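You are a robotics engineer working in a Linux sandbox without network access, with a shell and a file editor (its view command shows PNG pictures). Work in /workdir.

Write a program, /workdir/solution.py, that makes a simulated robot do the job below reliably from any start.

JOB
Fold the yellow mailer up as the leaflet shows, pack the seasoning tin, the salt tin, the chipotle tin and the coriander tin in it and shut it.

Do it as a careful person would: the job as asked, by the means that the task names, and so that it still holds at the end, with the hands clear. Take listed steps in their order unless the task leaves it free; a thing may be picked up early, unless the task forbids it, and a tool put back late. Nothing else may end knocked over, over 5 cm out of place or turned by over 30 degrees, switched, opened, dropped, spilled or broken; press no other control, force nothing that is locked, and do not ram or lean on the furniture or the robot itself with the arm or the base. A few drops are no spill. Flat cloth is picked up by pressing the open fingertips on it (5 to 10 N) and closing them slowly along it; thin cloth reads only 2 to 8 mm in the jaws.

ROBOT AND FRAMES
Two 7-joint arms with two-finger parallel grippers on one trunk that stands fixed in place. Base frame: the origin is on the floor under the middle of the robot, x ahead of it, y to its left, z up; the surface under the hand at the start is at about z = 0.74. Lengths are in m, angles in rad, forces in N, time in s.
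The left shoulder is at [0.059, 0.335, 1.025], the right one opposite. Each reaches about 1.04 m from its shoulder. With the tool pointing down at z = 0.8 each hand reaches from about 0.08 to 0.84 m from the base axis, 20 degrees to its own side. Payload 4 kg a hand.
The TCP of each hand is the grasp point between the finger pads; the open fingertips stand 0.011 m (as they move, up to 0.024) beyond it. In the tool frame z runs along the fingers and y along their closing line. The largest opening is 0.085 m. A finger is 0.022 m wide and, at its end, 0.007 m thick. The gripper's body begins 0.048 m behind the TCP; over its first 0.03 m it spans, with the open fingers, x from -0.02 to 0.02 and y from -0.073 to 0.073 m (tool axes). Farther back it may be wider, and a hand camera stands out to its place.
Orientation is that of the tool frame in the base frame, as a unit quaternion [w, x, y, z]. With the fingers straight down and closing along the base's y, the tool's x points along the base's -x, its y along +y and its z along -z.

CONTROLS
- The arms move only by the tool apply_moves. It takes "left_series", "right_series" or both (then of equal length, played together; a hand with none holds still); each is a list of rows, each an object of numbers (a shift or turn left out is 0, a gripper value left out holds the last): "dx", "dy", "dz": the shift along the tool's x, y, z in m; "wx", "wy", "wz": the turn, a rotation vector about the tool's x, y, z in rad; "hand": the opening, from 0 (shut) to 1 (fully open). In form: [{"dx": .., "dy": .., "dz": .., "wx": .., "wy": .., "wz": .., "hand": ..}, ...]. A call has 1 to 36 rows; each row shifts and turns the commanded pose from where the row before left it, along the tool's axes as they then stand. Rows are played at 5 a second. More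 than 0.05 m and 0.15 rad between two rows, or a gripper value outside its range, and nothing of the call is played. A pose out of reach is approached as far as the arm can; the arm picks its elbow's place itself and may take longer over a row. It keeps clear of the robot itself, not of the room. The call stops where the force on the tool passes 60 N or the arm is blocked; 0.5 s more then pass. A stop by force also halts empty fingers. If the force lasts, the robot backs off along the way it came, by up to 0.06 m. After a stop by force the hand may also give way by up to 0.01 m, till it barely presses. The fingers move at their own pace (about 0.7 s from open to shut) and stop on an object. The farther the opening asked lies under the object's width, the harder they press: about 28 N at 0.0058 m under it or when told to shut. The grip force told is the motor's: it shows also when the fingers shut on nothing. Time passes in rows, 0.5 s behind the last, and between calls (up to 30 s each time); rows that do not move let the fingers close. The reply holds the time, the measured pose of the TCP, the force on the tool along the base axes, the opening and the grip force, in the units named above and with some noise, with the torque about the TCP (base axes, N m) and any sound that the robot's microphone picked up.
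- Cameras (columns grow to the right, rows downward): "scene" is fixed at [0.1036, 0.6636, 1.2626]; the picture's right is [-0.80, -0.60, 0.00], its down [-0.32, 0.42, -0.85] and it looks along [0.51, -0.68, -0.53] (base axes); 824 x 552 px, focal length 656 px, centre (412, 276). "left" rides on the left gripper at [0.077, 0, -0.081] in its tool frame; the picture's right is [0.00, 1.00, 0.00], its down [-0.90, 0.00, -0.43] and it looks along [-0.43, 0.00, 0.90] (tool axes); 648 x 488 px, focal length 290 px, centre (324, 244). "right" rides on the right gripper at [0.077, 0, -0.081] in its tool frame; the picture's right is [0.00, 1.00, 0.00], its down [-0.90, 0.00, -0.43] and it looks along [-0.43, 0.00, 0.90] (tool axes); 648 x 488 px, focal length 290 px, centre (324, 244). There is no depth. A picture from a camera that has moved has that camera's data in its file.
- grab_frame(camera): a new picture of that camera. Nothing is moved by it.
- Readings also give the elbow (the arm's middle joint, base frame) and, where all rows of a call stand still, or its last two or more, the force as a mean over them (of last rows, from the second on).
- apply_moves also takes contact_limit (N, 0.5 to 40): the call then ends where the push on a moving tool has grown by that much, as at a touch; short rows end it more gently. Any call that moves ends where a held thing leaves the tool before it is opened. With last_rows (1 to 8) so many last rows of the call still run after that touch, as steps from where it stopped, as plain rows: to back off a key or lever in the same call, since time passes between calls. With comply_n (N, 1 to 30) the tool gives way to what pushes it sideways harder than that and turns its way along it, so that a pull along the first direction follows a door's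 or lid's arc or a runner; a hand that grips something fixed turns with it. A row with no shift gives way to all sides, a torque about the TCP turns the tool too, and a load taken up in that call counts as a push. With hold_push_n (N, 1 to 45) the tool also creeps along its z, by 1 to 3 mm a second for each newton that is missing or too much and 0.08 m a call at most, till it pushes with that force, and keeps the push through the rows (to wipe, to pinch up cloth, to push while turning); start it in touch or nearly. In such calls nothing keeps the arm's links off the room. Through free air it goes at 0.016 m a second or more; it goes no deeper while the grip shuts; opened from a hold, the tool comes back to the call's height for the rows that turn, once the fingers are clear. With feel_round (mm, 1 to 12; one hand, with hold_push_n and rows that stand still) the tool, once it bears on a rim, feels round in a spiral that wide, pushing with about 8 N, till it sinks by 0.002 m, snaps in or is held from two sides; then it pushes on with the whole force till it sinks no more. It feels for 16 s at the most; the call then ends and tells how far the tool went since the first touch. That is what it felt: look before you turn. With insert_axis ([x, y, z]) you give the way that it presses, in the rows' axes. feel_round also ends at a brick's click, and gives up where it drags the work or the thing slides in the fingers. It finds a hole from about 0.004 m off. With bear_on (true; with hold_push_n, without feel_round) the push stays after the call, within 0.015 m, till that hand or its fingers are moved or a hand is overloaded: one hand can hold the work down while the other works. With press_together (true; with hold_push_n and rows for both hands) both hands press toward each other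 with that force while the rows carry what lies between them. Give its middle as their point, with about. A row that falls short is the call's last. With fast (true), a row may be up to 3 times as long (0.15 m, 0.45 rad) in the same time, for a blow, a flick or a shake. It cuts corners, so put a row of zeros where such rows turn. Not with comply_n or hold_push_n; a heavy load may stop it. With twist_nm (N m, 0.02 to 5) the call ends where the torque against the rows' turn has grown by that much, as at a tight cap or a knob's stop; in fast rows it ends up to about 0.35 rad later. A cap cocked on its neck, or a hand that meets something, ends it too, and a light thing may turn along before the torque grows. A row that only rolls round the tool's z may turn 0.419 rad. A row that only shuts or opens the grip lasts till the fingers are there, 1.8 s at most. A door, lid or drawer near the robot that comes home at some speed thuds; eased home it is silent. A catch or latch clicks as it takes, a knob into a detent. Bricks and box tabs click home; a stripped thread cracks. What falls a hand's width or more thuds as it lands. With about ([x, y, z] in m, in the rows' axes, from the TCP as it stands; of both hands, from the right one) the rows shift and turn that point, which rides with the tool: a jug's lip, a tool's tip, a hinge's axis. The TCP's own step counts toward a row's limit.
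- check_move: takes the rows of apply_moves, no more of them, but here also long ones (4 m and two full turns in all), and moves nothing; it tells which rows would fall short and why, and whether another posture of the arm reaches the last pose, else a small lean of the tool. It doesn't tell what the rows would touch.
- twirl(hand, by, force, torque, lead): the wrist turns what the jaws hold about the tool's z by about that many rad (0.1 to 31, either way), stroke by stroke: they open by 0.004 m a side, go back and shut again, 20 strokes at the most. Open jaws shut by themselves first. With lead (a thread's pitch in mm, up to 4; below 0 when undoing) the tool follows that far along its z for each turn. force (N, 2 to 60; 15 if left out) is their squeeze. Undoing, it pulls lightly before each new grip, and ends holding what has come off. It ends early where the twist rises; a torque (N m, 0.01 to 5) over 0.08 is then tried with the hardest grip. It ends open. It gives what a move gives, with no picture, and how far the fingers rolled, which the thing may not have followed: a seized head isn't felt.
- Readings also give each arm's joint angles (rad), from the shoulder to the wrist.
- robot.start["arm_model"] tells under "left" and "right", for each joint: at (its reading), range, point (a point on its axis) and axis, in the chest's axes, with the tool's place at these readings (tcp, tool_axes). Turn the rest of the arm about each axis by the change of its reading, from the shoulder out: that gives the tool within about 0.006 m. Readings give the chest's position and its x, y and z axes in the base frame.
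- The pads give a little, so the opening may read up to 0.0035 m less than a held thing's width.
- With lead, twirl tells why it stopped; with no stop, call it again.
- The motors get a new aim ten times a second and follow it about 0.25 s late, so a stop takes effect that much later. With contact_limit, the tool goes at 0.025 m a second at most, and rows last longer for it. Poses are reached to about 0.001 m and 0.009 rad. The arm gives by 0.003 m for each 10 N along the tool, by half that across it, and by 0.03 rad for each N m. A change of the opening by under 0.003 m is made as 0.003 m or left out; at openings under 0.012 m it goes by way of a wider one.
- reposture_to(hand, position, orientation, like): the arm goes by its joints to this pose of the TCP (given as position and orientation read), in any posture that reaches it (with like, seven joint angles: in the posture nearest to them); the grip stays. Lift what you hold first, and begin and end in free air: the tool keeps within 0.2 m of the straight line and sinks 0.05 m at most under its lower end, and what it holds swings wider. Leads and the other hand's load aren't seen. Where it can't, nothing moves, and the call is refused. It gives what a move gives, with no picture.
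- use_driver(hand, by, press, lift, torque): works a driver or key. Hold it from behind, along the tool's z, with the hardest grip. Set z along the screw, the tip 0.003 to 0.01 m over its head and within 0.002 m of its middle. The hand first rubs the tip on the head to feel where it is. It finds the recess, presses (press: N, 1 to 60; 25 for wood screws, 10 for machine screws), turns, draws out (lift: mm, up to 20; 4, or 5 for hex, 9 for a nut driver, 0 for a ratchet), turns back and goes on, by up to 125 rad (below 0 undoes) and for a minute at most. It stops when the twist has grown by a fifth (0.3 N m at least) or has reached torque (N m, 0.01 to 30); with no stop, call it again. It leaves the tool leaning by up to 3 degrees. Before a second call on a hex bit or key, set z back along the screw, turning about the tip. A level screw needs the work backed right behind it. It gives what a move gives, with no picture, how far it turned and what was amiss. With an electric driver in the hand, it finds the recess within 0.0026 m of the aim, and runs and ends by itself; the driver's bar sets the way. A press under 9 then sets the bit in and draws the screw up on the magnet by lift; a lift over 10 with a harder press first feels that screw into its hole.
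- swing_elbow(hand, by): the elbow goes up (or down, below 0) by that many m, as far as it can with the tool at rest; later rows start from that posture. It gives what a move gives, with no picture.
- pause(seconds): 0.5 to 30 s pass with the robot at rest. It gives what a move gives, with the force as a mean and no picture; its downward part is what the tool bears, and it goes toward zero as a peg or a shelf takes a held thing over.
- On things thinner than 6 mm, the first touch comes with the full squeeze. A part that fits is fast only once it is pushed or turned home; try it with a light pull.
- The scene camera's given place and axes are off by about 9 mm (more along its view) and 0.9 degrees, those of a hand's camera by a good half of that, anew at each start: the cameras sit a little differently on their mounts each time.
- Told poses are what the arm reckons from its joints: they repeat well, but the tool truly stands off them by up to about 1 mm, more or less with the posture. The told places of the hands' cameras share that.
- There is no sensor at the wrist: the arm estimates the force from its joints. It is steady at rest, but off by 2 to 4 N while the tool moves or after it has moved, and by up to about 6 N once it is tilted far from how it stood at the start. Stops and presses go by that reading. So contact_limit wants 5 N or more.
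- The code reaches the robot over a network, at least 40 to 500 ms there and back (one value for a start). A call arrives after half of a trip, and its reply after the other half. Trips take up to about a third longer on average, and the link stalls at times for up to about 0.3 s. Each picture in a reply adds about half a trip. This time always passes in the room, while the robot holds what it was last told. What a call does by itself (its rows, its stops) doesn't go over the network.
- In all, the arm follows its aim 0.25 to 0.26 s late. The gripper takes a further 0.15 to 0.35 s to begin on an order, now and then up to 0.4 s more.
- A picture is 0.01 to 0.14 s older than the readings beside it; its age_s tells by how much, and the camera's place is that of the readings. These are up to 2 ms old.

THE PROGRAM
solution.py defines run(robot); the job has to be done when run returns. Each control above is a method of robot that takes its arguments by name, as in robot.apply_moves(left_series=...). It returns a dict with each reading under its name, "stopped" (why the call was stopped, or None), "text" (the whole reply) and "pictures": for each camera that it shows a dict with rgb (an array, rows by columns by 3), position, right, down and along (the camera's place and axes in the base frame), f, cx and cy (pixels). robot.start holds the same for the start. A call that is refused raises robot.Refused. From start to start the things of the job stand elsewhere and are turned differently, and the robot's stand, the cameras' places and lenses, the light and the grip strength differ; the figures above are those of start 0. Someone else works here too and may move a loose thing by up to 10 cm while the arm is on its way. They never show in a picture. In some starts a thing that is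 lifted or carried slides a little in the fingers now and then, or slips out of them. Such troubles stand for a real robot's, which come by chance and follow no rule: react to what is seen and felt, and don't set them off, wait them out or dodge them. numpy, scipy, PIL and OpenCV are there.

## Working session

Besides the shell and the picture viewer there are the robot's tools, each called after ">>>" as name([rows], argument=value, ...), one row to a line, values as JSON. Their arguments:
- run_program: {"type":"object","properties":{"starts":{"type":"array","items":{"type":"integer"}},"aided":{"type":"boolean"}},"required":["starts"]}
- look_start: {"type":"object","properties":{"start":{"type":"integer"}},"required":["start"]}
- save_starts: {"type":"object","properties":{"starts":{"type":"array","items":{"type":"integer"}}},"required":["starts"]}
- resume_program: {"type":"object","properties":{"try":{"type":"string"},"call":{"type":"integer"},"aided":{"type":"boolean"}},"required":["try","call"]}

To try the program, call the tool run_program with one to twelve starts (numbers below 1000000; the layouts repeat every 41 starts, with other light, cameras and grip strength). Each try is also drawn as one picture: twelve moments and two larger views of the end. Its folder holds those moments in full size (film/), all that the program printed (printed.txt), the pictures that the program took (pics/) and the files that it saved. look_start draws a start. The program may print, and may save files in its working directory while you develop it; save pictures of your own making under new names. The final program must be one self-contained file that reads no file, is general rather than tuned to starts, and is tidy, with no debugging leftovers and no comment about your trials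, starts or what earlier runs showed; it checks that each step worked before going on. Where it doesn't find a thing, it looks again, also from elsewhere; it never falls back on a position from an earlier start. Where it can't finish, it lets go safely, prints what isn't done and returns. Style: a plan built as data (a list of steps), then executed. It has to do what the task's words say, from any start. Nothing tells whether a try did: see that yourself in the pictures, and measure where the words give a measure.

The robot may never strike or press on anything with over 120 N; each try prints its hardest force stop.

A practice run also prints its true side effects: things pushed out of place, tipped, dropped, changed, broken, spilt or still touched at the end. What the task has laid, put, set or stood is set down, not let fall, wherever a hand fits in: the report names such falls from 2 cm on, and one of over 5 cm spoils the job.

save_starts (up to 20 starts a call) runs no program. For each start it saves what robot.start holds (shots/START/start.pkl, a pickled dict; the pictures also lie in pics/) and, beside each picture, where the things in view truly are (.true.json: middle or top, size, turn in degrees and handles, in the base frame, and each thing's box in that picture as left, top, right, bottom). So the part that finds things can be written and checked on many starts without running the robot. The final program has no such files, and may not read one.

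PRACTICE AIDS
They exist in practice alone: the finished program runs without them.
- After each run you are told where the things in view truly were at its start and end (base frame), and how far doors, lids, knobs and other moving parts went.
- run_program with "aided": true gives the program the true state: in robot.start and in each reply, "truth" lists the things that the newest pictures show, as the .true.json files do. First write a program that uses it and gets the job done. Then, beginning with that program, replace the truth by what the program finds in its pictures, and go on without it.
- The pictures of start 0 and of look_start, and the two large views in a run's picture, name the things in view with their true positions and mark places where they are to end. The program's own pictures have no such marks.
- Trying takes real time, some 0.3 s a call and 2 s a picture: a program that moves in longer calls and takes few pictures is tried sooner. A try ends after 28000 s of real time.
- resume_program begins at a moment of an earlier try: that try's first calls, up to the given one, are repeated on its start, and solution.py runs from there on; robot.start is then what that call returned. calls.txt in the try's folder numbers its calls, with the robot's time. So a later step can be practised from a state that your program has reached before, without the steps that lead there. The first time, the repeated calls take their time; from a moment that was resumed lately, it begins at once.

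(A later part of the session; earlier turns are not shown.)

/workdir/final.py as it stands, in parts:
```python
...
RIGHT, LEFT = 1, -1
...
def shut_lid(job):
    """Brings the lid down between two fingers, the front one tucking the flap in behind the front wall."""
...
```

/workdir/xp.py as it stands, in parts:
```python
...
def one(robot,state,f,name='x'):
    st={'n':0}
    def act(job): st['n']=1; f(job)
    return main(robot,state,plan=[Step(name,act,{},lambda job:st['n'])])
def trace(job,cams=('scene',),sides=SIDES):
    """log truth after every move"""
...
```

>>> run_program(starts=[20,1,5,24,28,13], aided=true)

```text
start 20: the program ran to its end; ended at 1266 s after 554 calls; force stops 0; side effects: none; picture: runs/061_start20/film.png
truly, at the start (base frame, m): yellow mailer middle [0.586, 0.011, 0.741], turned 101.0 degrees; seasoning tin middle [0.597, 0.325, 0.749], turned -58.0 degrees; yellow mailer inside top [0.582, 0.01, 0.743], turned 101.0 degrees; salt tin middle [0.412, 0.268, 0.749], turned -78.0 degrees; chipotle tin middle [0.562, -0.282, 0.749], turned 17.0 degrees; coriander tin middle [0.764, -0.225, 0.749], turned 71.0 degrees; yellow mailer left back ear middle [0.529, -0.11, 0.741], turned to 0.0 degrees (shut 90.0, open 0.0); yellow mailer left lid wing middle [0.448, -0.116, 0.741], turned to 0.0 degrees (shut 90.0, open 0.0); yellow mailer left wall top middle [0.615, -0.136, 0.741], turned to -0.0 degrees (shut 90.0, open 0.0); yellow mailer left outer wall middle [0.608, -0.105, 0.741], turned to -0.0 degrees (shut 90.0, open 0.0); yellow mailer left inner wall middle [0.621, -0.167, 0.741], turned to -0.0 degrees (shut 90.0, open 0.0); yellow mailer back wall middle [0.507, -0.005, 0.741], turned to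 -0.0 degrees (shut 90.0, open 0.0); yellow mailer lid middle [0.43, -0.02, 0.741], turned to -0.0 degrees (shut 90.0, open 0.0); yellow mailer left front ear middle [0.684, -0.08, 0.741], turned to -0.0 degrees (shut 90.0, open 0.0); yellow mailer tuck flap middle [0.356, -0.034, 0.741], turned to -0.0 degrees (shut 90.0, open 0.0); yellow mailer front wall middle [0.665, 0.026, 0.741], turned to 0.0 degrees (shut 90.0, open 0.0)
truly, at the end (base frame, m): yellow mailer middle [0.471, 0.017, 0.741], turned -91.0 degrees; seasoning tin middle [0.479, 0.043, 0.752], turned -91.0 degrees; yellow mailer inside top [0.475, 0.017, 0.743], turned -91.0 degrees; salt tin middle [0.475, 0.041, 0.77], turned 89.0 degrees; chipotle tin middle [0.473, -0.01, 0.752], turned 88.0 degrees; coriander tin middle [0.475, -0.009, 0.77], turned -91.0 degrees; yellow mailer left lid wing middle [0.469, 0.091, 0.812], turned to 97.9 degrees (shut 90.0, open 0.0); yellow mailer right lid wing middle [0.467, -0.056, 0.812], turned to 100.6 degrees (shut 90.0, open 0.0); yellow mailer left wall top middle [0.472, 0.102, 0.799], turned to 91.1 degrees (shut 90.0, open 0.0); yellow mailer right wall top middle [0.469, -0.069, 0.799], turned to 92.3 degrees (shut 90.0, open 0.0); yellow mailer left outer wall middle [0.472, 0.105, 0.771], turned to 89.5 degrees (shut 90.0, open 0.0); yellow mailer right outer wall middle [0.469, -0.072, 0.771], turned to 89.5 degrees (shut 90.0, open 0.0); yellow mailer right inner wall middle [0.469, -0.065, 0.771], turned to 87.0 degrees (shut 90.0, open 0.0); yellow mailer tuck flap middle [0.415, 0.018, 0.853], turned to 48.2 degrees (shut 90.0, open 0.0); yellow mailer lid middle [0.48, 0.016, 0.829], turned to 52.5 degrees (shut 90.0, open 0.0); yellow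 mailer front wall middle [0.419, 0.018, 0.77], turned to 90.5 degrees (shut 90.0, open 0.0)
truly, parts that move: yellow mailer left back ear turns from 90 (shut) to 0 (open) degrees: 0 at the start, -27.8 to 146.9 on the way, 89.5 at the end; yellow mailer left lid wing turns from 90 (shut) to 0 (open) degrees: 0 at the start, 0 to 164.7 on the way, 97.9 at the end; yellow mailer left wall top turns from 90 (shut) to 0 (open) degrees: -0 at the start, -0.7 to 99.6 on the way, 91.1 at the end; yellow mailer left outer wall turns from 90 (shut) to 0 (open) degrees: -0 at the start, -0 to 90.4 on the way, 89.5 at the end; yellow mailer left inner wall turns from 90 (shut) to 0 (open) degrees: -0 at the start, -0 to 109.8 on the way, 88.2 at the end; yellow mailer back wall turns from 90 (shut) to 0 (open) degrees: -0 at the start, -0 to 148.3 on the way, 91.3 at the end; yellow mailer lid turns from 90 (shut) to 0 (open) degrees: -0 at the start, -0 to 85.7 on the way, 52.5 at the end; yellow mailer left front ear turns from 90 (shut) to 0 (open) degrees: -0 at the start, -27.8 to 149.4 on the way, 89.4 at the end

start 1: the program ran to its end; ended at 1166 s after 548 calls; force stops 0; side effects: none; picture: runs/061_start1/film.png
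truly, at the start (base frame, m): yellow mailer middle [0.418, -0.128, 0.741], turned -72.0 degrees; seasoning tin middle [0.628, 0.095, 0.749], turned -106.0 degrees; yellow mailer inside top [0.422, -0.127, 0.743], turned -72.0 degrees; salt tin middle [0.424, 0.151, 0.749], turned -144.0 degrees; chipotle tin middle [0.404, -0.397, 0.749], turned 105.0 degrees; coriander tin middle [0.541, -0.418, 0.749], turned 114.0 degrees; yellow mailer left wall top middle [0.371, 0.014, 0.741], turned to -0.0 degrees (shut 90.0, open 0.0); yellow mailer left outer wall middle [0.381, -0.016, 0.741], turned to -0.0 degrees (shut 90.0, open 0.0); yellow mailer left inner wall middle [0.361, 0.044, 0.741], turned to -0.0 degrees (shut 90.0, open 0.0); yellow mailer left back ear middle [0.459, -0.001, 0.741], turned to 0.0 degrees (shut 90.0, open 0.0); yellow mailer left front ear middle [0.309, -0.051, 0.741], turned to -0.0 degrees (shut 90.0, open 0.0); yellow mailer left lid wing middle [0.539, 0.016, 0.741], turned to 0.0 degrees (shut 90.0, open 0.0); yellow mailer back wall middle [0.495, -0.102, 0.741], turned to -0.0 degrees (shut 90.0, open 0.0); yellow mailer front wall middle [0.342, -0.153, 0.741], turned to 0.0 degrees (shut 90.0, open 0.0); yellow mailer lid middle [0.569, -0.077, 0.741], turned to -0.0 degrees (shut 90.0, open 0.0); yellow mailer right outer wall middle [0.455, -0.239, 0.741], turned to -0.0 degrees (shut 90.0, open 0.0)
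truly, at the end (base frame, m): yellow mailer middle [0.463, 0.011, 0.741], turned -89.0 degrees; seasoning tin middle [0.466, 0.037, 0.752], turned 90.0 degrees; yellow mailer inside top [0.467, 0.012, 0.743], turned -89.0 degrees; salt tin middle [0.468, 0.038, 0.77], turned 90.0 degrees; chipotle tin middle [0.468, -0.015, 0.752], turned -89.0 degrees; coriander tin middle [0.469, -0.014, 0.77], turned -89.0 degrees; yellow mailer right lid wing middle [0.461, -0.062, 0.812], turned to 100.2 degrees (shut 90.0, open 0.0); yellow mailer left lid wing middle [0.459, 0.084, 0.812], turned to 102.0 degrees (shut 90.0, open 0.0); yellow mailer right wall top middle [0.464, -0.074, 0.799], turned to 94.1 degrees (shut 90.0, open 0.0); yellow mailer left wall top middle [0.462, 0.097, 0.799], turned to 91.6 degrees (shut 90.0, open 0.0); yellow mailer right outer wall middle [0.464, -0.077, 0.771], turned to 89.5 degrees (shut 90.0, open 0.0); yellow mailer left outer wall middle [0.462, 0.1, 0.771], turned to 89.5 degrees (shut 90.0, open 0.0); yellow mailer tuck flap middle [0.408, 0.011, 0.852], turned to 50.6 degrees (shut 90.0, open 0.0); yellow mailer lid middle [0.473, 0.012, 0.829], turned to 52.6 degrees (shut 90.0, open 0.0); yellow mailer front wall middle [0.412, 0.011, 0.77], turned to 90.8 degrees (shut 90.0, open 0.0); yellow mailer back wall middle [0.514, 0.012, 0.771], turned to 91.3 degrees (shut 90.0, open 0.0)
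truly, parts that move: yellow mailer left wall top turns from 90 (shut) to 0 (open) degrees: -0 at the start, -0.6 to 98.8 on the way, 91.6 at the end; yellow mailer left outer wall turns from 90 (shut) to 0 (open) degrees: -0 at the start, -0 to 90.4 on the way, 89.5 at the end; yellow mailer left inner wall turns from 90 (shut) to 0 (open) degrees: -0 at the start, -0 to 109.8 on the way, 87.7 at the end; yellow mailer left back ear turns from 90 (shut) to 0 (open) degrees: 0 at the start, -31.8 to 147.4 on the way, 89.5 at the end; yellow mailer left front ear turns from 90 (shut) to 0 (open) degrees: -0 at the start, -27.8 to 148.6 on the way, 89.4 at the end; yellow mailer left lid wing turns from 90 (shut) to 0 (open) degrees: 0 at the start, 0 to 172 on the way, 102 at the end; yellow mailer back wall turns from 90 (shut) to 0 (open) degrees: -0 at the start, -0 to 149.3 on the way, 91.3 at the end; yellow mailer front wall turns from 90 (shut) to 0 (open) degrees: 0 at the start, 0 to 148.6 on the way, 90.8 at the end

start 5: the program ran to its end; ended at 1132 s after 557 calls; force stops 0; side effects: none; picture: runs/061_start5/film.png
truly, at the start (base frame, m): yellow mailer middle [0.459, 0.107, 0.741], turned 42.0 degrees; seasoning tin middle [0.562, 0.385, 0.749], turned 27.0 degrees; yellow mailer inside top [0.457, 0.11, 0.743], turned 42.0 degrees; salt tin middle [0.654, 0.295, 0.749], turned -79.0 degrees; chipotle tin middle [0.632, -0.076, 0.749], turned -115.0 degrees; coriander tin middle [0.623, -0.232, 0.749], turned 80.0 degrees; yellow mailer right lid wing middle [0.424, 0.291, 0.741], turned to 0.0 degrees (shut 90.0, open 0.0); yellow mailer right back ear middle [0.485, 0.238, 0.741], turned to 0.0 degrees (shut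 90.0, open 0.0); yellow mailer left front ear middle [0.434, -0.024, 0.741], turned to -0.0 degrees (shut 90.0, open 0.0); yellow mailer lid middle [0.352, 0.225, 0.741], turned to -0.0 degrees (shut 90.0, open 0.0); yellow mailer tuck flap middle [0.301, 0.28, 0.741], turned to -0.0 degrees (shut 90.0, open 0.0); yellow mailer back wall middle [0.405, 0.167, 0.741], turned to -0.0 degrees (shut 90.0, open 0.0); yellow mailer right outer wall middle [0.546, 0.186, 0.741], turned to -0.0 degrees (shut 90.0, open 0.0); yellow mailer right wall top middle [0.57, 0.208, 0.741], turned to -0.0 degrees (shut 90.0, open 0.0); yellow mailer front wall middle [0.514, 0.048, 0.741], turned to 0.0 degrees (shut 90.0, open 0.0); yellow mailer right inner wall middle [0.593, 0.229, 0.741], turned to -0.0 degrees (shut 90.0, open 0.0)
truly, at the end (base frame, m): yellow mailer right wall top middle [0.414, -0.059, 0.799], turned to 92.3 degrees (shut 90.0, open 0.0); yellow mailer left wall top middle [0.45, 0.107, 0.799], turned to 91.7 degrees (shut 90.0, open 0.0); yellow mailer right outer wall middle [0.414, -0.062, 0.771], turned to 89.5 degrees (shut 90.0, open 0.0); yellow mailer left outer wall middle [0.451, 0.111, 0.771], turned to 89.5 degrees (shut 90.0, open 0.0); yellow mailer right inner wall middle [0.415, -0.056, 0.771], turned to 87.0 degrees (shut 90.0, open 0.0); yellow mailer left inner wall middle [0.449, 0.104, 0.771], turned to 87.6 degrees (shut 90.0, open 0.0); yellow mailer right lid wing middle [0.418, -0.048, 0.776], turned to 100.3 degrees (shut 90.0, open 0.0); yellow mailer left lid wing middle [0.448, 0.095, 0.776], turned to 100.8 degrees (shut 90.0, open 0.0); yellow mailer lid middle [0.432, 0.024, 0.797], turned to 91.5 degrees (shut 90.0,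 open 0.0); yellow mailer front wall middle [0.381, 0.035, 0.77], turned to 89.2 degrees (shut 90.0, open 0.0); yellow mailer tuck flap middle [0.384, 0.034, 0.769], turned to 88.1 degrees (shut 90.0, open 0.0); yellow mailer back wall middle [0.482, 0.013, 0.771], turned to 91.2 degrees (shut 90.0, open 0.0)
truly, parts that move: yellow mailer right lid wing turns from 90 (shut) to 0 (open) degrees: 0 at the start, -6.2 to 169.3 on the way, 100.3 at the end; yellow mailer right back ear turns from 90 (shut) to 0 (open) degrees: 0 at the start, -29.1 to 143 on the way, 89.5 at the end; yellow mailer left front ear turns from 90 (shut) to 0 (open) degrees: -0 at the start, -27.8 to 149.1 on the way, 89.4 at the end; yellow mailer lid turns from 90 (shut) to 0 (open) degrees: -0 at the start, -0 to 91.5 on the way, 91.5 at the end; yellow mailer tuck flap turns from 90 (shut) to 0 (open) degrees: -0 at the start, -0 to 105.7 on the way, 88.1 at the end; yellow mailer back wall turns from 90 (shut) to 0 (open) degrees: -0 at the start, -0 to 148.7 on the way, 91.2 at the end; yellow mailer right outer wall turns from 90 (shut) to 0 (open) degrees: -0 at the start, -0 to 90.4 on the way, 89.5 at the end; yellow mailer right wall top turns from 90 (shut) to 0 (open) degrees: -0 at the start, -0.8 to 98.1 on the way, 92.3 at the end

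start 24: the program ran to its end; ended at 1021 s after 554 calls; force stops 0; side effects: none; picture: runs/061_start24/film.png
truly, at the start (base frame, m): yellow mailer middle [0.469, -0.079, 0.741], turned 69.0 degrees; seasoning tin middle [0.293, 0.283, 0.749], turned 101.0 degrees; yellow mailer inside top [0.465, -0.078, 0.743], turned 69.0 degrees; salt tin middle [0.469, 0.238, 0.749], turned -176.0 degrees; chipotle tin middle [0.331, -0.404, 0.749], turned 129.0 degrees; coriander tin middle [0.25, -0.268, 0.749], turned 126.0 degrees; yellow mailer right inner wall middle [0.536, 0.089, 0.741], turned to -0.0 degrees (shut 90.0, open 0.0); yellow mailer right wall top middle [0.524, 0.06, 0.741], turned to -0.0 degrees (shut 90.0, open 0.0); yellow mailer right outer wall middle [0.512, 0.03, 0.741], turned to -0.0 degrees (shut 90.0, open 0.0); yellow mailer right back ear middle [0.435, 0.049, 0.741], turned to 0.0 degrees (shut 90.0, open 0.0); yellow mailer right front ear middle [0.582, -0.008, 0.741], turned to -0.0 degrees (shut 90.0, open 0.0); yellow mailer right lid wing middle [0.356, 0.07, 0.741], turned to 0.0 degrees (shut 90.0, open 0.0); yellow mailer left front ear middle [0.503, -0.208, 0.741], turned to -0.0 degrees (shut 90.0, open 0.0); yellow mailer left wall top middle [0.414, -0.219, 0.741], turned to -0.0 degrees (shut 90.0, open 0.0); yellow mailer left outer wall middle [0.426, -0.189, 0.741], turned to -0.0 degrees (shut 90.0, open 0.0); yellow mailer left inner wall middle [0.403, -0.248, 0.741], turned to -0.0 degrees (shut 90.0, open 0.0)
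truly, at the end (base frame, m): yellow mailer left wall top middle [0.459, 0.086, 0.799], turned to 93.6 degrees (shut 90.0, open 0.0); yellow mailer right wall top middle [0.461, -0.084, 0.799], turned to 91.0 degrees (shut 90.0, open 0.0); yellow mailer left outer wall middle [0.459, 0.089, 0.771], turned to 89.5 degrees (shut 90.0, open 0.0); yellow mailer right outer wall middle [0.461, -0.088, 0.771], turned to 89.5 degrees (shut 90.0, open 0.0); yellow mailer left inner wall middle [0.459, 0.082, 0.771], turned to 85.6 degrees (shut 90.0, open 0.0); yellow mailer left lid wing middle [0.46, 0.074, 0.777], turned to 101.4 degrees (shut 90.0, open 0.0); yellow mailer right inner wall middle [0.461, -0.08, 0.771], turned to 88.3 degrees (shut 90.0, open 0.0); yellow mailer right lid wing middle [0.462, -0.072, 0.776], turned to 99.9 degrees (shut 90.0, open 0.0); yellow mailer lid middle [0.46, 0.001, 0.797], turned to 91.5 degrees (shut 90.0, open 0.0); yellow mailer front wall middle [0.408, 0.001, 0.77], turned to 89.3 degrees (shut 90.0, open 0.0); yellow mailer tuck flap middle [0.411, 0.001, 0.769], turned to 88.0 degrees (shut 90.0, open 0.0); yellow mailer back wall middle [0.511, 0.001, 0.771], turned to 91.2 degrees (shut 90.0, open 0.0); leaflet middle [0.807, -0.012, 0.873], turned -93.0 degrees
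truly, parts that move: yellow mailer right inner wall turns from 90 (shut) to 0 (open) degrees: -0 at the start, -0 to 109.4 on the way, 88.3 at the end; yellow mailer right wall top turns from 90 (shut) to 0 (open) degrees: -0 at the start, -0.6 to 98.3 on the way, 91 at the end; yellow mailer right outer wall turns from 90 (shut) to 0 (open) degrees: -0 at the start, -0 to 90.4 on the way, 89.5 at the end; yellow mailer right back ear turns from 90 (shut) to 0 (open) degrees: 0 at the start, -37.1 to 143.3 on the way, 89.5 at the end; yellow mailer right front ear turns from 90 (shut) to 0 (open) degrees: -0 at the start, -27.8 to 149.7 on the way, 89.4 at the end; yellow mailer right lid wing turns from 90 (shut) to 0 (open) degrees: 0 at the start, -2.3 to 168.9 on the way, 99.9 at the end; yellow mailer left front ear turns from 90 (shut) to 0 (open) degrees: -0 at the start, -27.8 to 148.5 on the way, 89.4 at the end; yellow mailer left wall top turns from 90 (shut) to 0 (open) degrees: -0 at the start, -0.6 to 99.6 on the way, 93.6 at the end

start 28: the program ran to its end; ended at 1028 s after 519 calls; force stops 0; side effects: none; picture: runs/061_start28/film.png
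truly, at the start (base frame, m): yellow mailer middle [0.443, -0.142, 0.741], turned 137.0 degrees; seasoning tin middle [0.466, 0.176, 0.749], turned 62.0 degrees; yellow mailer inside top [0.441, -0.145, 0.743], turned 137.0 degrees; salt tin middle [0.586, 0.263, 0.749], turned -29.0 degrees; chipotle tin middle [0.429, -0.419, 0.749], turned -32.0 degrees; coriander tin middle [0.51, -0.332, 0.749], turned -132.0 degrees; yellow mailer left back ear middle [0.467, -0.273, 0.741], turned to 0.0 degrees (shut 90.0, open 0.0); yellow mailer left lid wing middle [0.405, -0.325, 0.741], turned to 0.0 degrees (shut 90.0, open 0.0); yellow mailer left outer wall middle [0.529, -0.222, 0.741], turned to -0.0 degrees (shut 90.0, open 0.0); yellow mailer left wall top middle [0.552, -0.244, 0.741], turned to -0.0 degrees (shut 90.0, open 0.0); yellow mailer left inner wall middle [0.575, -0.266, 0.741], turned to -0.0 degrees (shut 90.0, open 0.0); yellow mailer back wall middle [0.388, -0.201, 0.741], turned to -0.0 degrees (shut 90.0, open 0.0); yellow mailer lid middle [0.334, -0.258, 0.741], turned to -0.0 degrees (shut 90.0, open 0.0); yellow mailer left front ear middle [0.576, -0.158, 0.741], turned to -0.0 degrees (shut 90.0, open 0.0); yellow mailer tuck flap middle [0.282, -0.313, 0.741], turned to -0.0 degrees (shut 90.0, open 0.0); yellow mailer front wall middle [0.498, -0.083, 0.741], turned to 0.0 degrees (shut 90.0, open 0.0)
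truly, at the end (base frame, m): yellow mailer right wall top middle [0.465, -0.072, 0.8], turned to 90.4 degrees (shut 90.0, open 0.0); yellow mailer left wall top middle [0.47, 0.098, 0.799], turned to 94.1 degrees (shut 90.0, open 0.0); yellow mailer right outer wall middle [0.465, -0.075, 0.771], turned to 89.5 degrees (shut 90.0, open 0.0); yellow mailer left outer wall middle [0.47, 0.102, 0.771], turned to 89.5 degrees (shut 90.0, open 0.0); yellow mailer right inner wall middle [0.466, -0.068, 0.771], turned to 88.9 degrees (shut 90.0, open 0.0); yellow mailer right lid wing middle [0.467, -0.059, 0.777], turned to 102.0 degrees (shut 90.0, open 0.0); yellow mailer left inner wall middle [0.47, 0.095, 0.771], turned to 85.2 degrees (shut 90.0, open 0.0); yellow mailer left lid wing middle [0.471, 0.086, 0.777], turned to 101.8 degrees (shut 90.0, open 0.0); yellow mailer lid middle [0.468, 0.013, 0.797], turned to 91.4 degrees (shut 90.0, open 0.0); yellow mailer front wall middle [0.416, 0.015, 0.77], turned to 89.2 degrees (shut 90.0, open 0.0); yellow mailer tuck flap middle [0.419, 0.014, 0.769], turned to 88.1 degrees (shut 90.0, open 0.0); yellow mailer back wall middle [0.519, 0.012, 0.771], turned to 91.2 degrees (shut 90.0, open 0.0)
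truly, parts that move: yellow mailer left back ear turns from 90 (shut) to 0 (open) degrees: 0 at the start, -28 to 145 on the way, 89.5 at the end; yellow mailer left lid wing turns from 90 (shut) to 0 (open) degrees: 0 at the start, 0 to 171.4 on the way, 101.8 at the end; yellow mailer left outer wall turns from 90 (shut) to 0 (open) degrees: -0 at the start, -0 to 90.4 on the way, 89.5 at the end; yellow mailer left wall top turns from 90 (shut) to 0 (open) degrees: -0 at the start, -0.6 to 99.3 on the way, 94.1 at the end; yellow mailer left inner wall turns from 90 (shut) to 0 (open) degrees: -0 at the start, -0 to 109.1 on the way, 85.2 at the end; yellow mailer back wall turns from 90 (shut) to 0 (open) degrees: -0 at the start, -0 to 148.4 on the way, 91.2 at the end; yellow mailer lid turns from 90 (shut) to 0 (open) degrees: -0 at the start, -0 to 91.4 on the way, 91.4 at the end; yellow mailer left front ear turns from 90 (shut) to 0 (open) degrees: -0 at the start, -28.1 to 149.8 on the way, 89.4 at the end

start 13: the program ran to its end; ended at 1098 s after 532 calls; force stops 0; side effects: none; picture: runs/061_start13/film.png
truly, at the start (base frame, m): yellow mailer middle [0.526, -0.062, 0.741], turned -45.0 degrees; seasoning tin middle [0.487, 0.344, 0.749], turned -60.0 degrees; yellow mailer inside top [0.529, -0.059, 0.743], turned -45.0 degrees; salt tin middle [0.694, 0.291, 0.749], turned -67.0 degrees; chipotle tin middle [0.658, -0.295, 0.749], turned 121.0 degrees; coriander tin middle [0.445, -0.335, 0.749], turned 159.0 degrees; yellow mailer right front ear middle [0.546, -0.193, 0.741], turned to -0.0 degrees (shut 90.0, open 0.0); yellow mailer left inner wall middle [0.397, 0.066, 0.741], turned to -0.0 degrees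 (shut 90.0, open 0.0); yellow mailer left back ear middle [0.506, 0.07, 0.741], turned to 0.0 degrees (shut 90.0, open 0.0); yellow mailer left wall top middle [0.42, 0.044, 0.741], turned to -0.0 degrees (shut 90.0, open 0.0); yellow mailer left outer wall middle [0.443, 0.021, 0.741], turned to -0.0 degrees (shut 90.0, open 0.0); yellow mailer front wall middle [0.47, -0.119, 0.741], turned to 0.0 degrees (shut 90.0, open 0.0); yellow mailer left lid wing middle [0.569, 0.121, 0.741], turned to 0.0 degrees (shut 90.0, open 0.0); yellow mailer right outer wall middle [0.609, -0.145, 0.741], turned to -0.0 degrees (shut 90.0, open 0.0); yellow mailer right wall top middle [0.632, -0.167, 0.741], turned to -0.0 degrees (shut 90.0, open 0.0); yellow mailer right inner wall middle [0.655, -0.19, 0.741], turned to -0.0 degrees (shut 90.0, open 0.0)
truly, at the end (base frame, m): yellow mailer middle [0.507, 0.012, 0.741], turned -87.0 degrees; seasoning tin middle [0.51, 0.038, 0.752], turned 93.0 degrees; salt tin middle [0.513, 0.038, 0.77], turned 93.0 degrees; chipotle tin middle [0.513, -0.014, 0.752], turned -87.0 degrees; coriander tin middle [0.514, -0.014, 0.77], turned -86.0 degrees; yellow mailer right lid wing middle [0.509, -0.061, 0.812], turned to 102.2 degrees (shut 90.0, open 0.0); yellow mailer left lid wing middle [0.5, 0.085, 0.812], turned to 100.8 degrees (shut 90.0, open 0.0); yellow mailer right wall top middle [0.512, -0.073, 0.799], turned to 90.5 degrees (shut 90.0, open 0.0); yellow mailer left wall top middle [0.502, 0.097, 0.799], turned to 90.5 degrees (shut 90.0, open 0.0); yellow mailer right outer wall middle [0.513, -0.077, 0.771], turned to 89.5 degrees (shut 90.0, open 0.0); yellow mailer left outer wall middle [0.502, 0.1, 0.771], turned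 to 89.5 degrees (shut 90.0, open 0.0); yellow mailer right inner wall middle [0.512, -0.069, 0.771], turned to 88.8 degrees (shut 90.0, open 0.0); yellow mailer tuck flap middle [0.452, 0.008, 0.853], turned to 46.1 degrees (shut 90.0, open 0.0); yellow mailer lid middle [0.517, 0.012, 0.829], turned to 52.8 degrees (shut 90.0, open 0.0); yellow mailer front wall middle [0.456, 0.009, 0.77], turned to 90.7 degrees (shut 90.0, open 0.0); yellow mailer back wall middle [0.558, 0.015, 0.771], turned to 91.3 degrees (shut 90.0, open 0.0)
truly, parts that move: yellow mailer right front ear turns from 90 (shut) to 0 (open) degrees: -0 at the start, -27.8 to 147.4 on the way, 89.4 at the end; yellow mailer left inner wall turns from 90 (shut) to 0 (open) degrees: -0 at the start, -0 to 110 on the way, 88.7 at the end; yellow mailer left back ear turns from 90 (shut) to 0 (open) degrees: 0 at the start, -30.8 to 146.1 on the way, 89.5 at the end; yellow mailer left wall top turns from 90 (shut) to 0 (open) degrees: -0 at the start, -0 to 99.6 on the way, 90.5 at the end; yellow mailer left outer wall turns from 90 (shut) to 0 (open) degrees: -0 at the start, -0 to 90.4 on the way, 89.5 at the end; yellow mailer front wall turns from 90 (shut) to 0 (open) degrees: 0 at the start, 0 to 148.4 on the way, 90.7 at the end; yellow mailer left lid wing turns from 90 (shut) to 0 (open) degrees: 0 at the start, 0 to 170.7 on the way, 100.8 at the end; yellow mailer right outer wall turns from 90 (shut) to 0 (open) degrees: -0 at the start, -0 to 90.4 on the way, 89.5 at the end
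```

```bash
cd /workdir; ./L 061_start20; ./L 061_start5
```

```text
== runs/061_start20
#20 t=35 37s find the blank and the tins ok Fr=4 Fl=2 lq3+=1.41 ((330.0), (825.0))
#151 t=279 280s lay the blank square, clear of the tins ok Fr=21 Fl=18 
 look#172 [-15 463 -3] ba=16
#185 t=367 373s raise the back wall ok Fr=29 Fl=35 lq7=3.05 
 look#188 [-15 463 -3] ba=47
 look#201 [-15 462 -3] LBE=-12 RBE=-12
#201 t=423 430s set the back wall upright ok Fr=35 Fl=19 lq7=2.94 
 look#203 [-15 462 -3] ERR[-1.1 1.9 0.4] ba=87
 look#209 [-15 463 -3] ERR[-1.6 0.1 0.6] 
 look#228 [-15 462 -2] LFE=-12 RFE=-12
#228 t=498 512s set the front wall upright ok Fr=21 Fl=50 
 look#230 [-15 462 -2] ERR[-1.6 1.4 0.5] fr=88
 look#253 [-15 462 -1] RBE=86 RFE=87
#253 t=568 594s fold the right ears in ok Fr=4 Fl=38 elX=611 
 look#255 [-15 462 -1] ba=80 fr=83
 look#278 [-15 462 -1] LBE=86 LFE=88
#278 t=641 682s fold the left ears in ok Fr=38 Fl=2 
 look#280 [-15 462 -1] fr=82(112)
#299 t=691 741s right the front and back walls ok Fr=42 Fl=7 
 look#301 [-15 463 -2] ba=87 fr=88
 look#305 [-15 463 -2] ERR[-1.3 2.2 -0.4] fr=88(93)
 look#339 [-16 464 -2] RI=101(97) RO=90 RT=78(83)
 look#341 [-16 464 -2] RI=101(97) RO=90 RT=78(83)
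#341 t=780 857s roll the right side wall ok Fr=13 Fl=40 
 look#343 [-16 464 -2] RI=101(97) RT=78(83)
 look#348 [-16 464 -2] fr=88(94) RI=102(97) RT=79(83)
 *** #358 heard: click
 look#383 [-17 465 -2] ERR[0.3 1.7 0.5] LI=101(97) LO=90 LT=78(83)
 look#385 [-17 465 -2] LI=101(97) LO=90 LT=78(83)
#385 t=872 1021s roll the left side wall ok Fr=12 Fl=10 
 look#394 [-16 465 -2] ERR[-1.5 2 0.4] LI=100(97) LT=79(83)
 *** #396 heard: click
 look#401 [-16 465 -2] ERR[-0 1.8 0.4] LT=91(83) RI=87(97) RT=92(83)
#401 t=906 1061s press the tabs home ok Fr=29 Fl=24 
 tin#404 seasoning [-323 595 32.5] true [-325 597 32] 0.749 0
 look#411 [-16 465 -2] ERR[-1.4 2.3 0.4] LI=88(97) LT=91(83) RT=92(83)
 tin#418 seasoning [-42.4 472.2 -1 ] true [-42 474 -1] 0.752 0
 look#421 [-16 465 -2] ERR[-0 1.8 0.4] LT=91(83) RI=87(97) RT=92(83)
#421 t=940 1101s pack the seasoning tin ok Fr=4 Fl=3 
 look#437 [-16 465 -2] LT=91(83) RI=87(97) RT=92(83)
 tin#444 chipotle [ 8.9 470.9 -2.2] true [ 10 468 178] 0.752 0
 look#447 [-16 465 -2] ERR[0.2 1.8 0.4] LI=88(97) LT=91(83) RT=92(83)
#447 t=985 1149s pack the chipotle tin ok Fr=5 Fl=1 
 look#457 [-16 465 -2] ERR[-1.2 2.2 0.3] LI=88(97) LT=91(83) RT=92(83)
 tin#464 salt [-41.1 471.1 -2.2] true [-41 470 178] 0.77 0
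 look#470 [-16 465 -2] LT=91(83) RI=87(97) RT=92(83)
#470 t=1032 1203s pack the salt tin ok Fr=3 Fl=2 
 tin#475 coriander [414 410 -19.2] true [414 407 161] 0.749 0
 look#480 [-16 465 -2] LT=91(83) RI=87(97) RT=92(83)
 tin#487 coriander [ 8.8 469.7 -1 ] true [ 10 469 -1] 0.77 0
 look#490 [-16 465 -2] ERR[0.2 1.7 0.4] LT=91(83) RI=87(97) RT=92(83)
#490 t=1074 1251s pack the coriander tin ok Fr=7 Fl=2 
 look#492 [-16 465 -2] ERR[-0.8 2.2 0.4] LI=88(97) LT=91(83) RT=92(83)
 look#503 [-16 468 -2] ERR[0.5 1.7 0.4] fl=54 LT=91(83) RI=87(97) RT=92(83)
#503 t=1108 1309s bend the tuck flap ok Fr=9 Fl=3 
 look#505 [-16 468 -2] ERR[-1.1 2.1 0.3] LT=91(83) RT=92(83)
 look#515 [-16 468 -2] LT=91(83) RI=87(97) RT=92(83) RW=101(106)
#515 t=1150 1377s bend the right wing in ok Fr=6 Fl=11 
 look#517 [-16 468 -2] LT=91(83) RI=87(97) RT=92(83) RW=101(106)
 look#527 [-17 468 -2] ERR[1.2 1.6 0.4] LT=91(83) LW=98 RI=87(97) RT=92(83) RW=101(106)
#527 t=1194 1452s bend the left wing in ok Fr=17 Fl=3 
 look#529 [-17 468 -2] ERR[1.1 1.7 0.4] LT=91(83) RI=87(97) RT=92(83) RW=101(106)
 look#554 [-17 471 -1] ERR[1.7 1 0.4] LI=88(97) LT=91(83) LW=98(90) RI=87(97) RT=92(83) RW=101(90)
#554 t=1265 1560s shut the lid ok Fr=14 Fl=4 
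== runs/061_start5
#20 t=22 29s find the blank and the tins ok Fr=4 Fl=3 ((325.0), (745.0))
 tin#23 chipotle [ 76 629 -25] true [ 76 632 -25] 0.749 0
 tin#25 chipotle [ 76 629 -25] true [ 76 632 -25] 0.749 0
 tin#34 chipotle [330 464 -25] true [330 467 -25] 0.749 0
 tin#40 coriander None true [269 549 139] 0.749 0
 *** #45 right hand out of reach, approached as far as the arm can: row 23 (row 23: joint 4, 6 at its end (1 is at the shoulder); short by 0.006 m and 0.052 rad)
lay the blank square, clear of the tins: a pose is out of reach
 *** #46 right hand out of reach, approached as far as the arm can: row 2 (row 2: joint 4, 6 at its end (1 is at the shoulder); short by 0.016 m and 0.017 rad)
get clear: a pose is out of reach
 *** #47 left hand out of reach, approached as far as the arm can: row 3 (row 3: the arm would meet the other arm; short by 0.005 m and 0.0 rad)
get clear: a pose is out of reach
 tin#68 coriander [395 540 -42] true [393 538 138] 0.749 0
#146 t=233 248s lay the blank square, clear of the tins ok Fr=18 Fl=21 rq6=2.03 
 look#152 [ 1 464 2] ERR[ 3.2 0.8 -0.3] 
 look#164 [-12 461 1] ba=16
#180 t=310 335s raise the back wall ok Fr=29 Fl=34 lq7=2.97 
 look#183 [-12 461 1] ba=47
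 look#196 [-12 461 1] LBE=-13 RBE=-13
#196 t=361 387s set the back wall upright ok Fr=33 Fl=20 
 look#198 [-12 461 1] ba=87
 look#204 [-11 461 1] ba=87(82)
 look#223 [-12 460 2] LFE=-12 RFE=-12
#223 t=429 467s set the front wall upright ok Fr=21 Fl=49 
 look#225 [-12 460 2] fr=87
 look#248 [-12 460 2] RBE=84 RFE=87
#248 t=492 545s fold the right ears in ok Fr=5 Fl=40 elX=614 
 look#250 [-12 460 2] ba=81 fr=83
 look#273 [-13 460 2] LBE=84 LFE=88
#273 t=558 624s fold the left ears in ok Fr=34 Fl=4 
#294 t=601 677s right the front and back walls ok Fr=33 Fl=6 
 look#296 [-13 460 2] ba=87 fr=88
 look#300 [-13 461 2] ERR[-2.5 1.3 -0.1] 
 look#335 [-14 462 2] RBE=89 RI=102(97) RO=90 RT=77(83)
 look#337 [-14 462 2] RI=102(97) RO=90 RT=77(83)
#337 t=678 783s roll the right side wall ok Fr=13 Fl=40 
 look#339 [-14 462 2] RI=102(97) RT=77(83)
 look#344 [-14 462 2] RI=102(97) RT=79(83)
 *** #354 heard: click
 look#380 [-15 464 2] LI=100(97) LO=90 LT=79(83)
 look#382 [-15 464 2] LI=100(97) LO=90 LT=79(83)
#382 t=755 902s roll the left side wall ok Fr=11 Fl=10 
 look#391 [-14 464 2] LBE=89 LT=79(83)
 *** #393 heard: click
 look#398 [-15 464 2] LI=88(97) LT=92(83) RT=92(83)
#398 t=783 939s press the tabs home ok Fr=22 Fl=25 
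 look#408 [-15 464 2] LI=88(97) LT=92(83) RT=92(83)
 tin#415 seasoning [-41 469.2 2.2] true [-41 470 3] 0.752 0
 look#418 [-15 464 2] LI=88(97) LT=92(83) RT=92(83)
#418 t=813 973s pack the seasoning tin ok Fr=3 Fl=4 
 tin#421 chipotle [330 464 -25.5] true [330 467 -25] 0.749 0
 tin#423 chipotle [330 463 -24.2] true [330 467 -25] 0.749 0
 look#428 [-15 464 2] LT=92(83) RI=87(97) RT=92(83)
 tin#435 chipotle [ 11.2 468.4 2.2] true [ 11 466 182] 0.752 0
 look#438 [-15 464 2] LT=92(83) RI=87(97) RT=92(83)
#438 t=850 1016s pack the chipotle tin ok Fr=5 Fl=3 
 look#448 [-15 464 2] LI=88(97) LT=92(83) RT=92(83)
 tin#455 salt [-40.6 466.4 2.2] true [-40 466 183] 0.77 0
 look#458 [-15 464 2] LT=92(83) RI=87(97) RT=92(83)
#458 t=885 1057s pack the salt tin ok Fr=3 Fl=3 
 tin#463 coriander [395 540 -42] true [393 538 138] 0.749 0
 look#468 [-15 464 2] LT=92(83) RI=87(97) RT=92(83)
 tin#475 coriander [ 10.8 468.3 2.2] true [ 11 466 182] 0.77 0
 look#481 [-15 464 2] LT=92(83) RI=87(97) RT=92(83)
#481 t=918 1097s pack the coriander tin ok Fr=5 Fl=2 
 look#483 [-15 464 2] LI=88(97) LT=92(83) RT=92(83)
 look#497 [-15 465 2] fl=51 LT=92(83) RI=87(97) RT=92(83)
#497 t=951 1156s bend the tuck flap ok Fr=6 Fl=6 
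 look#499 [-15 465 2] LT=92(83) RT=92(83)
 look#509 [-23 438 -12] LI=88(97) LT=92(83) RT=92(83) RW=2
 look#511 [-23 438 -12] LI=88(97) LT=92(83) RT=92(83)
 look#521 [-24 436 -11] LI=88(97) LT=92(83) RT=92(83) RW=100(93)
#521 t=1031 1285s bend the right wing in ok Fr=6 Fl=15 
 look#523 [-24 436 -11] LI=88(97) LT=92(83) RT=92(83) RW=100(93)
 look#533 [-24 433 -12] LT=92(83) LW=101(104) RI=87(97) RT=92(83) RW=100(93)
#533 t=1072 1358s bend the left wing in ok Fr=11 Fl=4 
 look#535 [-24 433 -12] LT=92(83) LW=101(104) RI=87(97) RT=92(83) RW=100(93)
 look#557 [-24 432 -12] LI=88(97) LT=92(83) LW=101(90) RI=87(97) RT=92(83) RW=100(90)
#557 t=1131 1461s shut the lid ok Fr=6 Fl=4 
```

```bash
cd /workdir && for s in 1 13 24 28; do ./L 061_start$s | head -200 | awk '/^==/{n++} n==1' | awk '/^==/||/\*\*\*|: |FAILED|ERR|tin#.*None|check|elX|mast|q3\+/{print; next} /bend the tuck/{p=1} p'; done | cut -c1-150
```

```text
== runs/061_start1
#20 t=38 36s find the blank and the tins ok Fr=3 rq3+=0.98 Fl=6 ((225.0), (745.0))
 look#65 [ 21 458 18] ERR[ 1.6 -0.5 -0.1] 
 look#88 [ -0 466 1] ERR[2.6 0.5 0.3] 
#181 t=394 441s fold the right ears in ok Fr=5 Fl=36 elX=615 
 *** #260 heard: click
 look#278 [-14 464 2] ERR[ 1.9 -0.2 -0.1] 
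 *** #327 heard: click
#428 t=862 1037s bend the tuck flap ok Fr=7 Fl=5 
 look#430 [-14 466 1] LT=92(83) RT=94(83)
 look#440 [-14 465 2] LI=88(97) LT=92(83) RT=94(83) RW=100(94)
#440 t=902 1111s bend the right wing in ok Fr=7 Fl=13 
 look#442 [-14 465 2] LI=88(97) LT=92(83) RT=94(83) RW=100(94)
 look#452 [-12 461 -1] LT=92(83) LW=102(99) RI=85(97) RT=94(83) RW=100(94)
#452 t=942 1189s bend the left wing in ok Fr=14 Fl=5 
 look#454 [-12 461 -1] LT=92(83) LW=102(99) RI=85(97) RT=94(83) RW=100(94)
 look#476 [-12 462 -1] LI=88(97) LT=92(83) LW=102(90) RI=85(97) RT=94(83) RW=100(90)
 look#478 [-12 462 -1] LI=88(97) LT=92(83) LW=102(90) RI=85(97) RT=94(83) RW=100(90)
 look#500 [-12 464 0] LI=88(97) LT=92(83) LW=102(90) RI=85(97) RT=94(83) RW=100(90)
 look#502 [-12 464 0] LI=88(97) LT=92(83) LW=102(90) RI=85(97) RT=94(83) RW=100(90)
 look#524 [-12 464 0] LI=88(97) LT=92(83) LW=102(90) RI=85(97) RT=94(83) RW=100(90)
 look#526 [-12 464 0] LI=88(97) LT=92(83) LW=102(90) RI=85(97) RT=94(83) RW=100(90)
 look#548 [-11 463 1] LI=88(97) LT=92(83) LW=102(90) RI=85(97) RT=94(83) RW=100(90)
#548 t=1165 1524s shut the lid FAILED Fr=15 Fl=7 
== runs/061_start13
 look#236 [-10 510 2] ERR[-1.7 -0.1 0.3] 
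 *** #262 heard: click
 *** #332 heard: click
#436 t=852 1054s bend the tuck flap ok Fr=5 Fl=4 
 look#438 [-13 512 3] LT=91(83) RI=89(97) RT=90(83)
 look#448 [-13 512 3] LI=89(97) LT=91(83) RT=90(83) RW=102(99)
#448 t=892 1135s bend the right wing in ok Fr=3 Fl=14 
 look#450 [-13 512 3] LI=89(97) LT=91(83) RT=90(83) RW=102(99)
 look#460 [-12 508 1] LT=91(83) LW=101 RI=89(97) RT=90(83) RW=102(99)
#460 t=932 1212s bend the left wing in ok Fr=15 Fl=4 
 look#462 [-12 508 1] LT=91(83) RI=89(97) RT=90(83) RW=102(99)
 look#484 [-12 508 2] LI=89(97) LT=91(83) LW=101(90) RI=89(97) RT=90(83) RW=102(90)
 look#486 [-12 508 2] LI=89(97) LT=91(83) LW=101(90) RI=89(97) RT=90(83) RW=102(90)
 look#508 [-11 508 3] LI=89(97) LT=91(83) LW=101(90) RI=89(97) RT=90(83) RW=102(90)
 look#510 [-11 508 3] LI=89(97) LT=91(83) LW=101(90) RI=89(97) RT=90(83) RW=102(90)
 look#532 [-12 507 3] LI=89(97) LT=90(83) LW=101(90) RI=89(97) RT=90(83) RW=102(90)
#532 t=1098 1467s shut the lid ok Fr=12 Fl=6 
== runs/061_start24
#262 t=459 520s fold the right ears in ok Fr=4 Fl=38 elX=622 
 *** #355 heard: click
 *** #402 heard: click
#506 t=886 1091s bend the tuck flap ok Fr=8 Fl=3 
 look#508 [ -2 463 2] LT=94(83) RT=91(83)
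 look#518 [ -2 463 2] LI=86(97) LT=94(83) RT=91(83) RW=100
#518 t=925 1161s bend the right wing in ok Fr=4 Fl=16 
 look#520 [ -2 463 2] LT=94(83) RT=91(83)
 look#530 [ -1 460 1] LT=94(83) LW=102(96) RI=88(97) RT=91(83)
#530 t=964 1230s bend the left wing in ok Fr=14 Fl=3 
 look#532 [ -1 460 1] LT=94(83) LW=102(96) RI=88(97) RT=91(83)
 look#554 [ -1 460 0] LI=86(97) LT=94(83) LW=101(90) RI=88(97) RT=91(83) RW=100(90)
#554 t=1021 1314s shut the lid ok Fr=10 Fl=3 
== runs/061_start28
 look#101 [-20 496 -23] ERR[ 0.6 -1.6 -0.5] 
 look#133 [ -1 467 -2] ERR[ 1.8 -0.8 0.6] 
#226 t=434 503s fold the right ears in ok Fr=7 Fl=36 elX=611 
 look#323 [-14 467 -1] ERR[ 2.3 -0.1 -0.3] RI=102(97) RT=78(83)
 *** #333 heard: click
 look#364 [-14 468 -1] ERR[ 1.7 0.3 -0.2] 
 *** #373 heard: click
 look#408 [-14 468 -1] ERR[ 1.8 0 -0.3] LT=94(83) RI=89(97) RT=90(83)
#471 t=886 1099s bend the tuck flap ok Fr=9 Fl=4 
 look#473 [-13 468 -1] LT=94(83) RT=90(83)
 look#483 [-13 468 -1] LT=94(83) RI=89(97) RT=90(83) RW=102(98)
#483 t=926 1170s bend the right wing in ok Fr=6 Fl=11 
 look#485 [-13 468 -1] LT=94(83) RT=90(83) RW=102(98)
 look#495 [-13 468 -1] LI=85(97) LT=94(83) LW=102(95) RT=90(83) RW=102(98)
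#495 t=966 1241s bend the left wing in ok Fr=14 Fl=2 
 look#497 [-13 468 -1] LI=85(97) LT=94(83) LW=102(95) RT=90(83) RW=102(98)
 look#519 [-13 468 -2] LI=85(97) LT=94(83) LW=102(90) RI=89(97) RT=90(83) RW=102(90)
#519 t=1027 1329s shut the lid ok Fr=12 Fl=3 
```

```bash
cd /workdir && for s in 20 24; do n=$(grep 'left wing in' runs/061_start$s/log.txt | sed 's/#\([0-9]*\).*/\1/'); awk -v n=$n '$1>n' runs/061_start$s/joints.txt | sed 's/q \[[^]]*\] el \[[^]]*\]//g; s/\. / /g; s/\.\]/]/g; s/  */ /g' | head -20; done; ls runs/061_start20/pics | tail -4
```

```text
530 app r tip [184 445 189] F [2 1 0] l tip [-42 548 30] F [-0 1 -0]
531 app r tip [184 445 189] F [2 1 0] l tip [-43 534 31] F [-1 1 -0]
532 app r tip [-40 523 192] F [-0 -0 3] l tip [-43 534 31] F [-2 1 0]
533 app r tip [-43 453 100] F [-0 -4 8] l tip [-43 534 31] F [-2 1 0]
534 app r tip [-43 454 98] F [ 0 -4 8] l tip [-43 534 31] F [-2 1 0]
535 app r tip [-42 453 86] F [-0 -3 4] l tip [-43 535 31] F [-1 3 1]
536 app r tip [-42 452 81] F [ 1 -4 6] l tip [-43 535 31] F [-1 3 1]
537 app r tip [-41 447 72] F [2 1 4] l tip [-43 534 31] F [-2 1 2]
538 app r tip [-42 443 68] F [2 0 5] l tip [-43 534 31] F [-2 1 1]
539 app r tip [-42 444 63] F [3 2 7] l tip [-43 534 31] F [-2 0 1]
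540 app r tip [-42 447 60] F [ 2 6 12] l tip [-43 534 31] F [-1 0 1]
542 app r tip [-42 442 69] F [1 0 3] l tip [-42 534 31] F [-1 0 1]
543 app r tip [-42 442 208] F [0 2 3] l tip [-42 534 31] F [-1 -0 1]
544 app r tip [-42 442 208] F [0 0 1] l tip [-212 475 109] F [-0 -0 -1]
545 app r tip [182 444 190] F [0 1 1] l tip [-216 455 190] F [ 1 -1 -0]
546 app r tip [184 443 190] F [1 2 1] l tip [-216 455 190] F [ 1 -0 0]
547 rep r tip [183 444 190] F [ 1 1 -0] l tip [-216 455 190] F [ 1 -0 0]
548 app r tip [184 444 189] F [ 1 0 -1] l tip [-216 455 190] F [ 1 -0 -0]
549 app r tip [184 444 189] F [ 1 0 -1] l tip [-216 455 190] F [ 1 -0 -0]
550 rep r tip [184 444 189] F [ 1 0 -1] l tip [-216 456 190] F [-1 -1 -2]
533 app r tip [197 450 190] F [-0 -1 1] l tip [-30 538 31] F [-0 1 1]
534 app r tip [197 450 190] F [-0 -1 1] l tip [-30 524 31] F [0 1 2]
535 app r tip [-26 512 191] F [-1 -1 1] l tip [-30 523 31] F [0 1 2]
536 app r tip [-25 441 99] F [-0 -4 9] l tip [-30 523 31] F [0 2 2]
537 app r tip [-25 443 95] F [-2 -3 6] l tip [-30 523 31] F [0 2 2]
538 app r tip [-25 442 88] F [-0 -5 9] l tip [-30 523 31] F [0 2 1]
539 app r tip [-25 441 78] F [-2 -2 7] l tip [-30 523 31] F [0 1 2]
540 app r tip [-24 434 70] F [-1 -0 5] l tip [-30 523 31] F [0 1 2]
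541 app r tip [-24 432 68] F [-1 -0 7] l tip [-30 523 31] F [0 0 2]
542 app r tip [-24 431 62] F [-0 -1 6] l tip [-30 523 31] F [0 0 2]
543 app r tip [-24 433 57] F [1 0 8] l tip [-30 523 31] F [0 0 2]
545 app r tip [-24 430 68] F [0 0 2] l tip [-30 523 31] F [0 0 2]
546 app r tip [-24 430 208] F [-0 -2 2] l tip [-30 523 31] F [0 0 2]
547 app r tip [-24 430 208] F [ 0 -3 2] l tip [-197 457 110] F [0 1 3]
548 app r tip [200 442 190] F [-1 0 1] l tip [-200 438 190] F [0 1 1]
549 app r tip [201 442 190] F [-0 0 1] l tip [-201 438 190] F [0 1 1]
550 rep r tip [200 442 190] F [0 0 1] l tip [-200 438 190] F [-1 0 1]
551 app r tip [201 442 190] F [0 0 1] l tip [-201 438 190] F [-1 0 1]
614_right.json
614_right.png
615_left.json
615_left.png
```

```bash
cd /workdir && cat > solution.py <<'E'
import sys; sys.path.insert(0,'/workdir')
from xp import *
def run(robot):
    def f(job):
        a=job.arms; mv=a.move
        def slow(paths,step=40,ramp=False,**o):
            if step==4:
                for i in range(len(paths[RIGHT])): mv({RIGHT:paths[RIGHT][i:i+1]},step,ramp,**o)
            else: mv(paths,step,ramp,**o)
        a.move=slow
        trace(job,('left',),(RIGHT,)); log(job.angles); shut_lid(job)
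    one(robot,'/workdir/runs/061_start20/state_527.pkl',f)
E
```

```text
(no output)
```

>>> resume_program(try="061_start20", call=527, aided=true)

```text
start 20: the program ran to its end; ended at 1304 s after 74 calls; force stops 0; side effects: none; picture: runs/062_start20/film.png
truly, at the start (base frame, m): yellow mailer middle [0.586, 0.011, 0.741], turned 101.0 degrees; seasoning tin middle [0.597, 0.325, 0.749], turned -58.0 degrees; yellow mailer inside top [0.582, 0.01, 0.743], turned 101.0 degrees; salt tin middle [0.412, 0.268, 0.749], turned -78.0 degrees; chipotle tin middle [0.562, -0.282, 0.749], turned 17.0 degrees; coriander tin middle [0.764, -0.225, 0.749], turned 71.0 degrees; yellow mailer left back ear middle [0.529, -0.11, 0.741], turned to 0.0 degrees (shut 90.0, open 0.0); yellow mailer left lid wing middle [0.448, -0.116, 0.741], turned to 0.0 degrees (shut 90.0, open 0.0); yellow mailer left wall top middle [0.615, -0.136, 0.741], turned to -0.0 degrees (shut 90.0, open 0.0); yellow mailer left outer wall middle [0.608, -0.105, 0.741], turned to -0.0 degrees (shut 90.0, open 0.0); yellow mailer left inner wall middle [0.621, -0.167, 0.741], turned to -0.0 degrees (shut 90.0, open 0.0); yellow mailer back wall middle [0.507, -0.005, 0.741], turned to -0.0 degrees (shut 90.0, open 0.0); yellow mailer lid middle [0.43, -0.02, 0.741], turned to -0.0 degrees (shut 90.0, open 0.0); yellow mailer left front ear middle [0.684, -0.08, 0.741], turned to -0.0 degrees (shut 90.0, open 0.0); yellow mailer tuck flap middle [0.356, -0.034, 0.741], turned to -0.0 degrees (shut 90.0, open 0.0); yellow mailer front wall middle [0.665, 0.026, 0.741], turned to 0.0 degrees (shut 90.0, open 0.0)
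truly, at the end (base frame, m): yellow mailer middle [0.47, 0.017, 0.741], turned -91.0 degrees; seasoning tin middle [0.478, 0.043, 0.752], turned -91.0 degrees; yellow mailer inside top [0.474, 0.017, 0.743], turned -91.0 degrees; salt tin middle [0.474, 0.041, 0.77], turned 88.0 degrees; chipotle tin middle [0.472, -0.01, 0.752], turned 88.0 degrees; coriander tin middle [0.474, -0.008, 0.77], turned -91.0 degrees; yellow mailer left lid wing middle [0.469, 0.091, 0.812], turned to 97.9 degrees (shut 90.0, open 0.0); yellow mailer right lid wing middle [0.466, -0.056, 0.812], turned to 100.6 degrees (shut 90.0, open 0.0); yellow mailer right wall top middle [0.468, -0.068, 0.799], turned to 92.3 degrees (shut 90.0, open 0.0); yellow mailer left wall top middle [0.472, 0.102, 0.799], turned to 91.1 degrees (shut 90.0, open 0.0); yellow mailer right outer wall middle [0.468, -0.072, 0.771], turned to 89.5 degrees (shut 90.0, open 0.0); yellow mailer left outer wall middle [0.472, 0.105, 0.771], turned to 89.5 degrees (shut 90.0, open 0.0); yellow mailer right inner wall middle [0.468, -0.065, 0.771], turned to 87.0 degrees (shut 90.0, open 0.0); yellow mailer tuck flap middle [0.415, 0.018, 0.853], turned to 47.3 degrees (shut 90.0, open 0.0); yellow mailer lid middle [0.48, 0.017, 0.829], turned to 52.6 degrees (shut 90.0, open 0.0); yellow mailer front wall middle [0.419, 0.018, 0.77], turned to 90.5 degrees (shut 90.0, open 0.0)
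truly, parts that move: yellow mailer left back ear turns from 90 (shut) to 0 (open) degrees: 0 at the start, -27.8 to 146.9 on the way, 89.5 at the end; yellow mailer left lid wing turns from 90 (shut) to 0 (open) degrees: 0 at the start, 0 to 164.7 on the way, 97.9 at the end; yellow mailer left wall top turns from 90 (shut) to 0 (open) degrees: -0 at the start, -0.7 to 99.6 on the way, 91.1 at the end; yellow mailer left outer wall turns from 90 (shut) to 0 (open) degrees: -0 at the start, -0 to 90.4 on the way, 89.5 at the end; yellow mailer left inner wall turns from 90 (shut) to 0 (open) degrees: -0 at the start, -0 to 109.8 on the way, 88.2 at the end; yellow mailer back wall turns from 90 (shut) to 0 (open) degrees: -0 at the start, -0 to 148.3 on the way, 91.3 at the end; yellow mailer lid turns from 90 (shut) to 0 (open) degrees: -0 at the start, -0 to 85.7 on the way, 52.6 at the end; yellow mailer left front ear turns from 90 (shut) to 0 (open) degrees: -0 at the start, -27.8 to 149.4 on the way, 89.4 at the end
```

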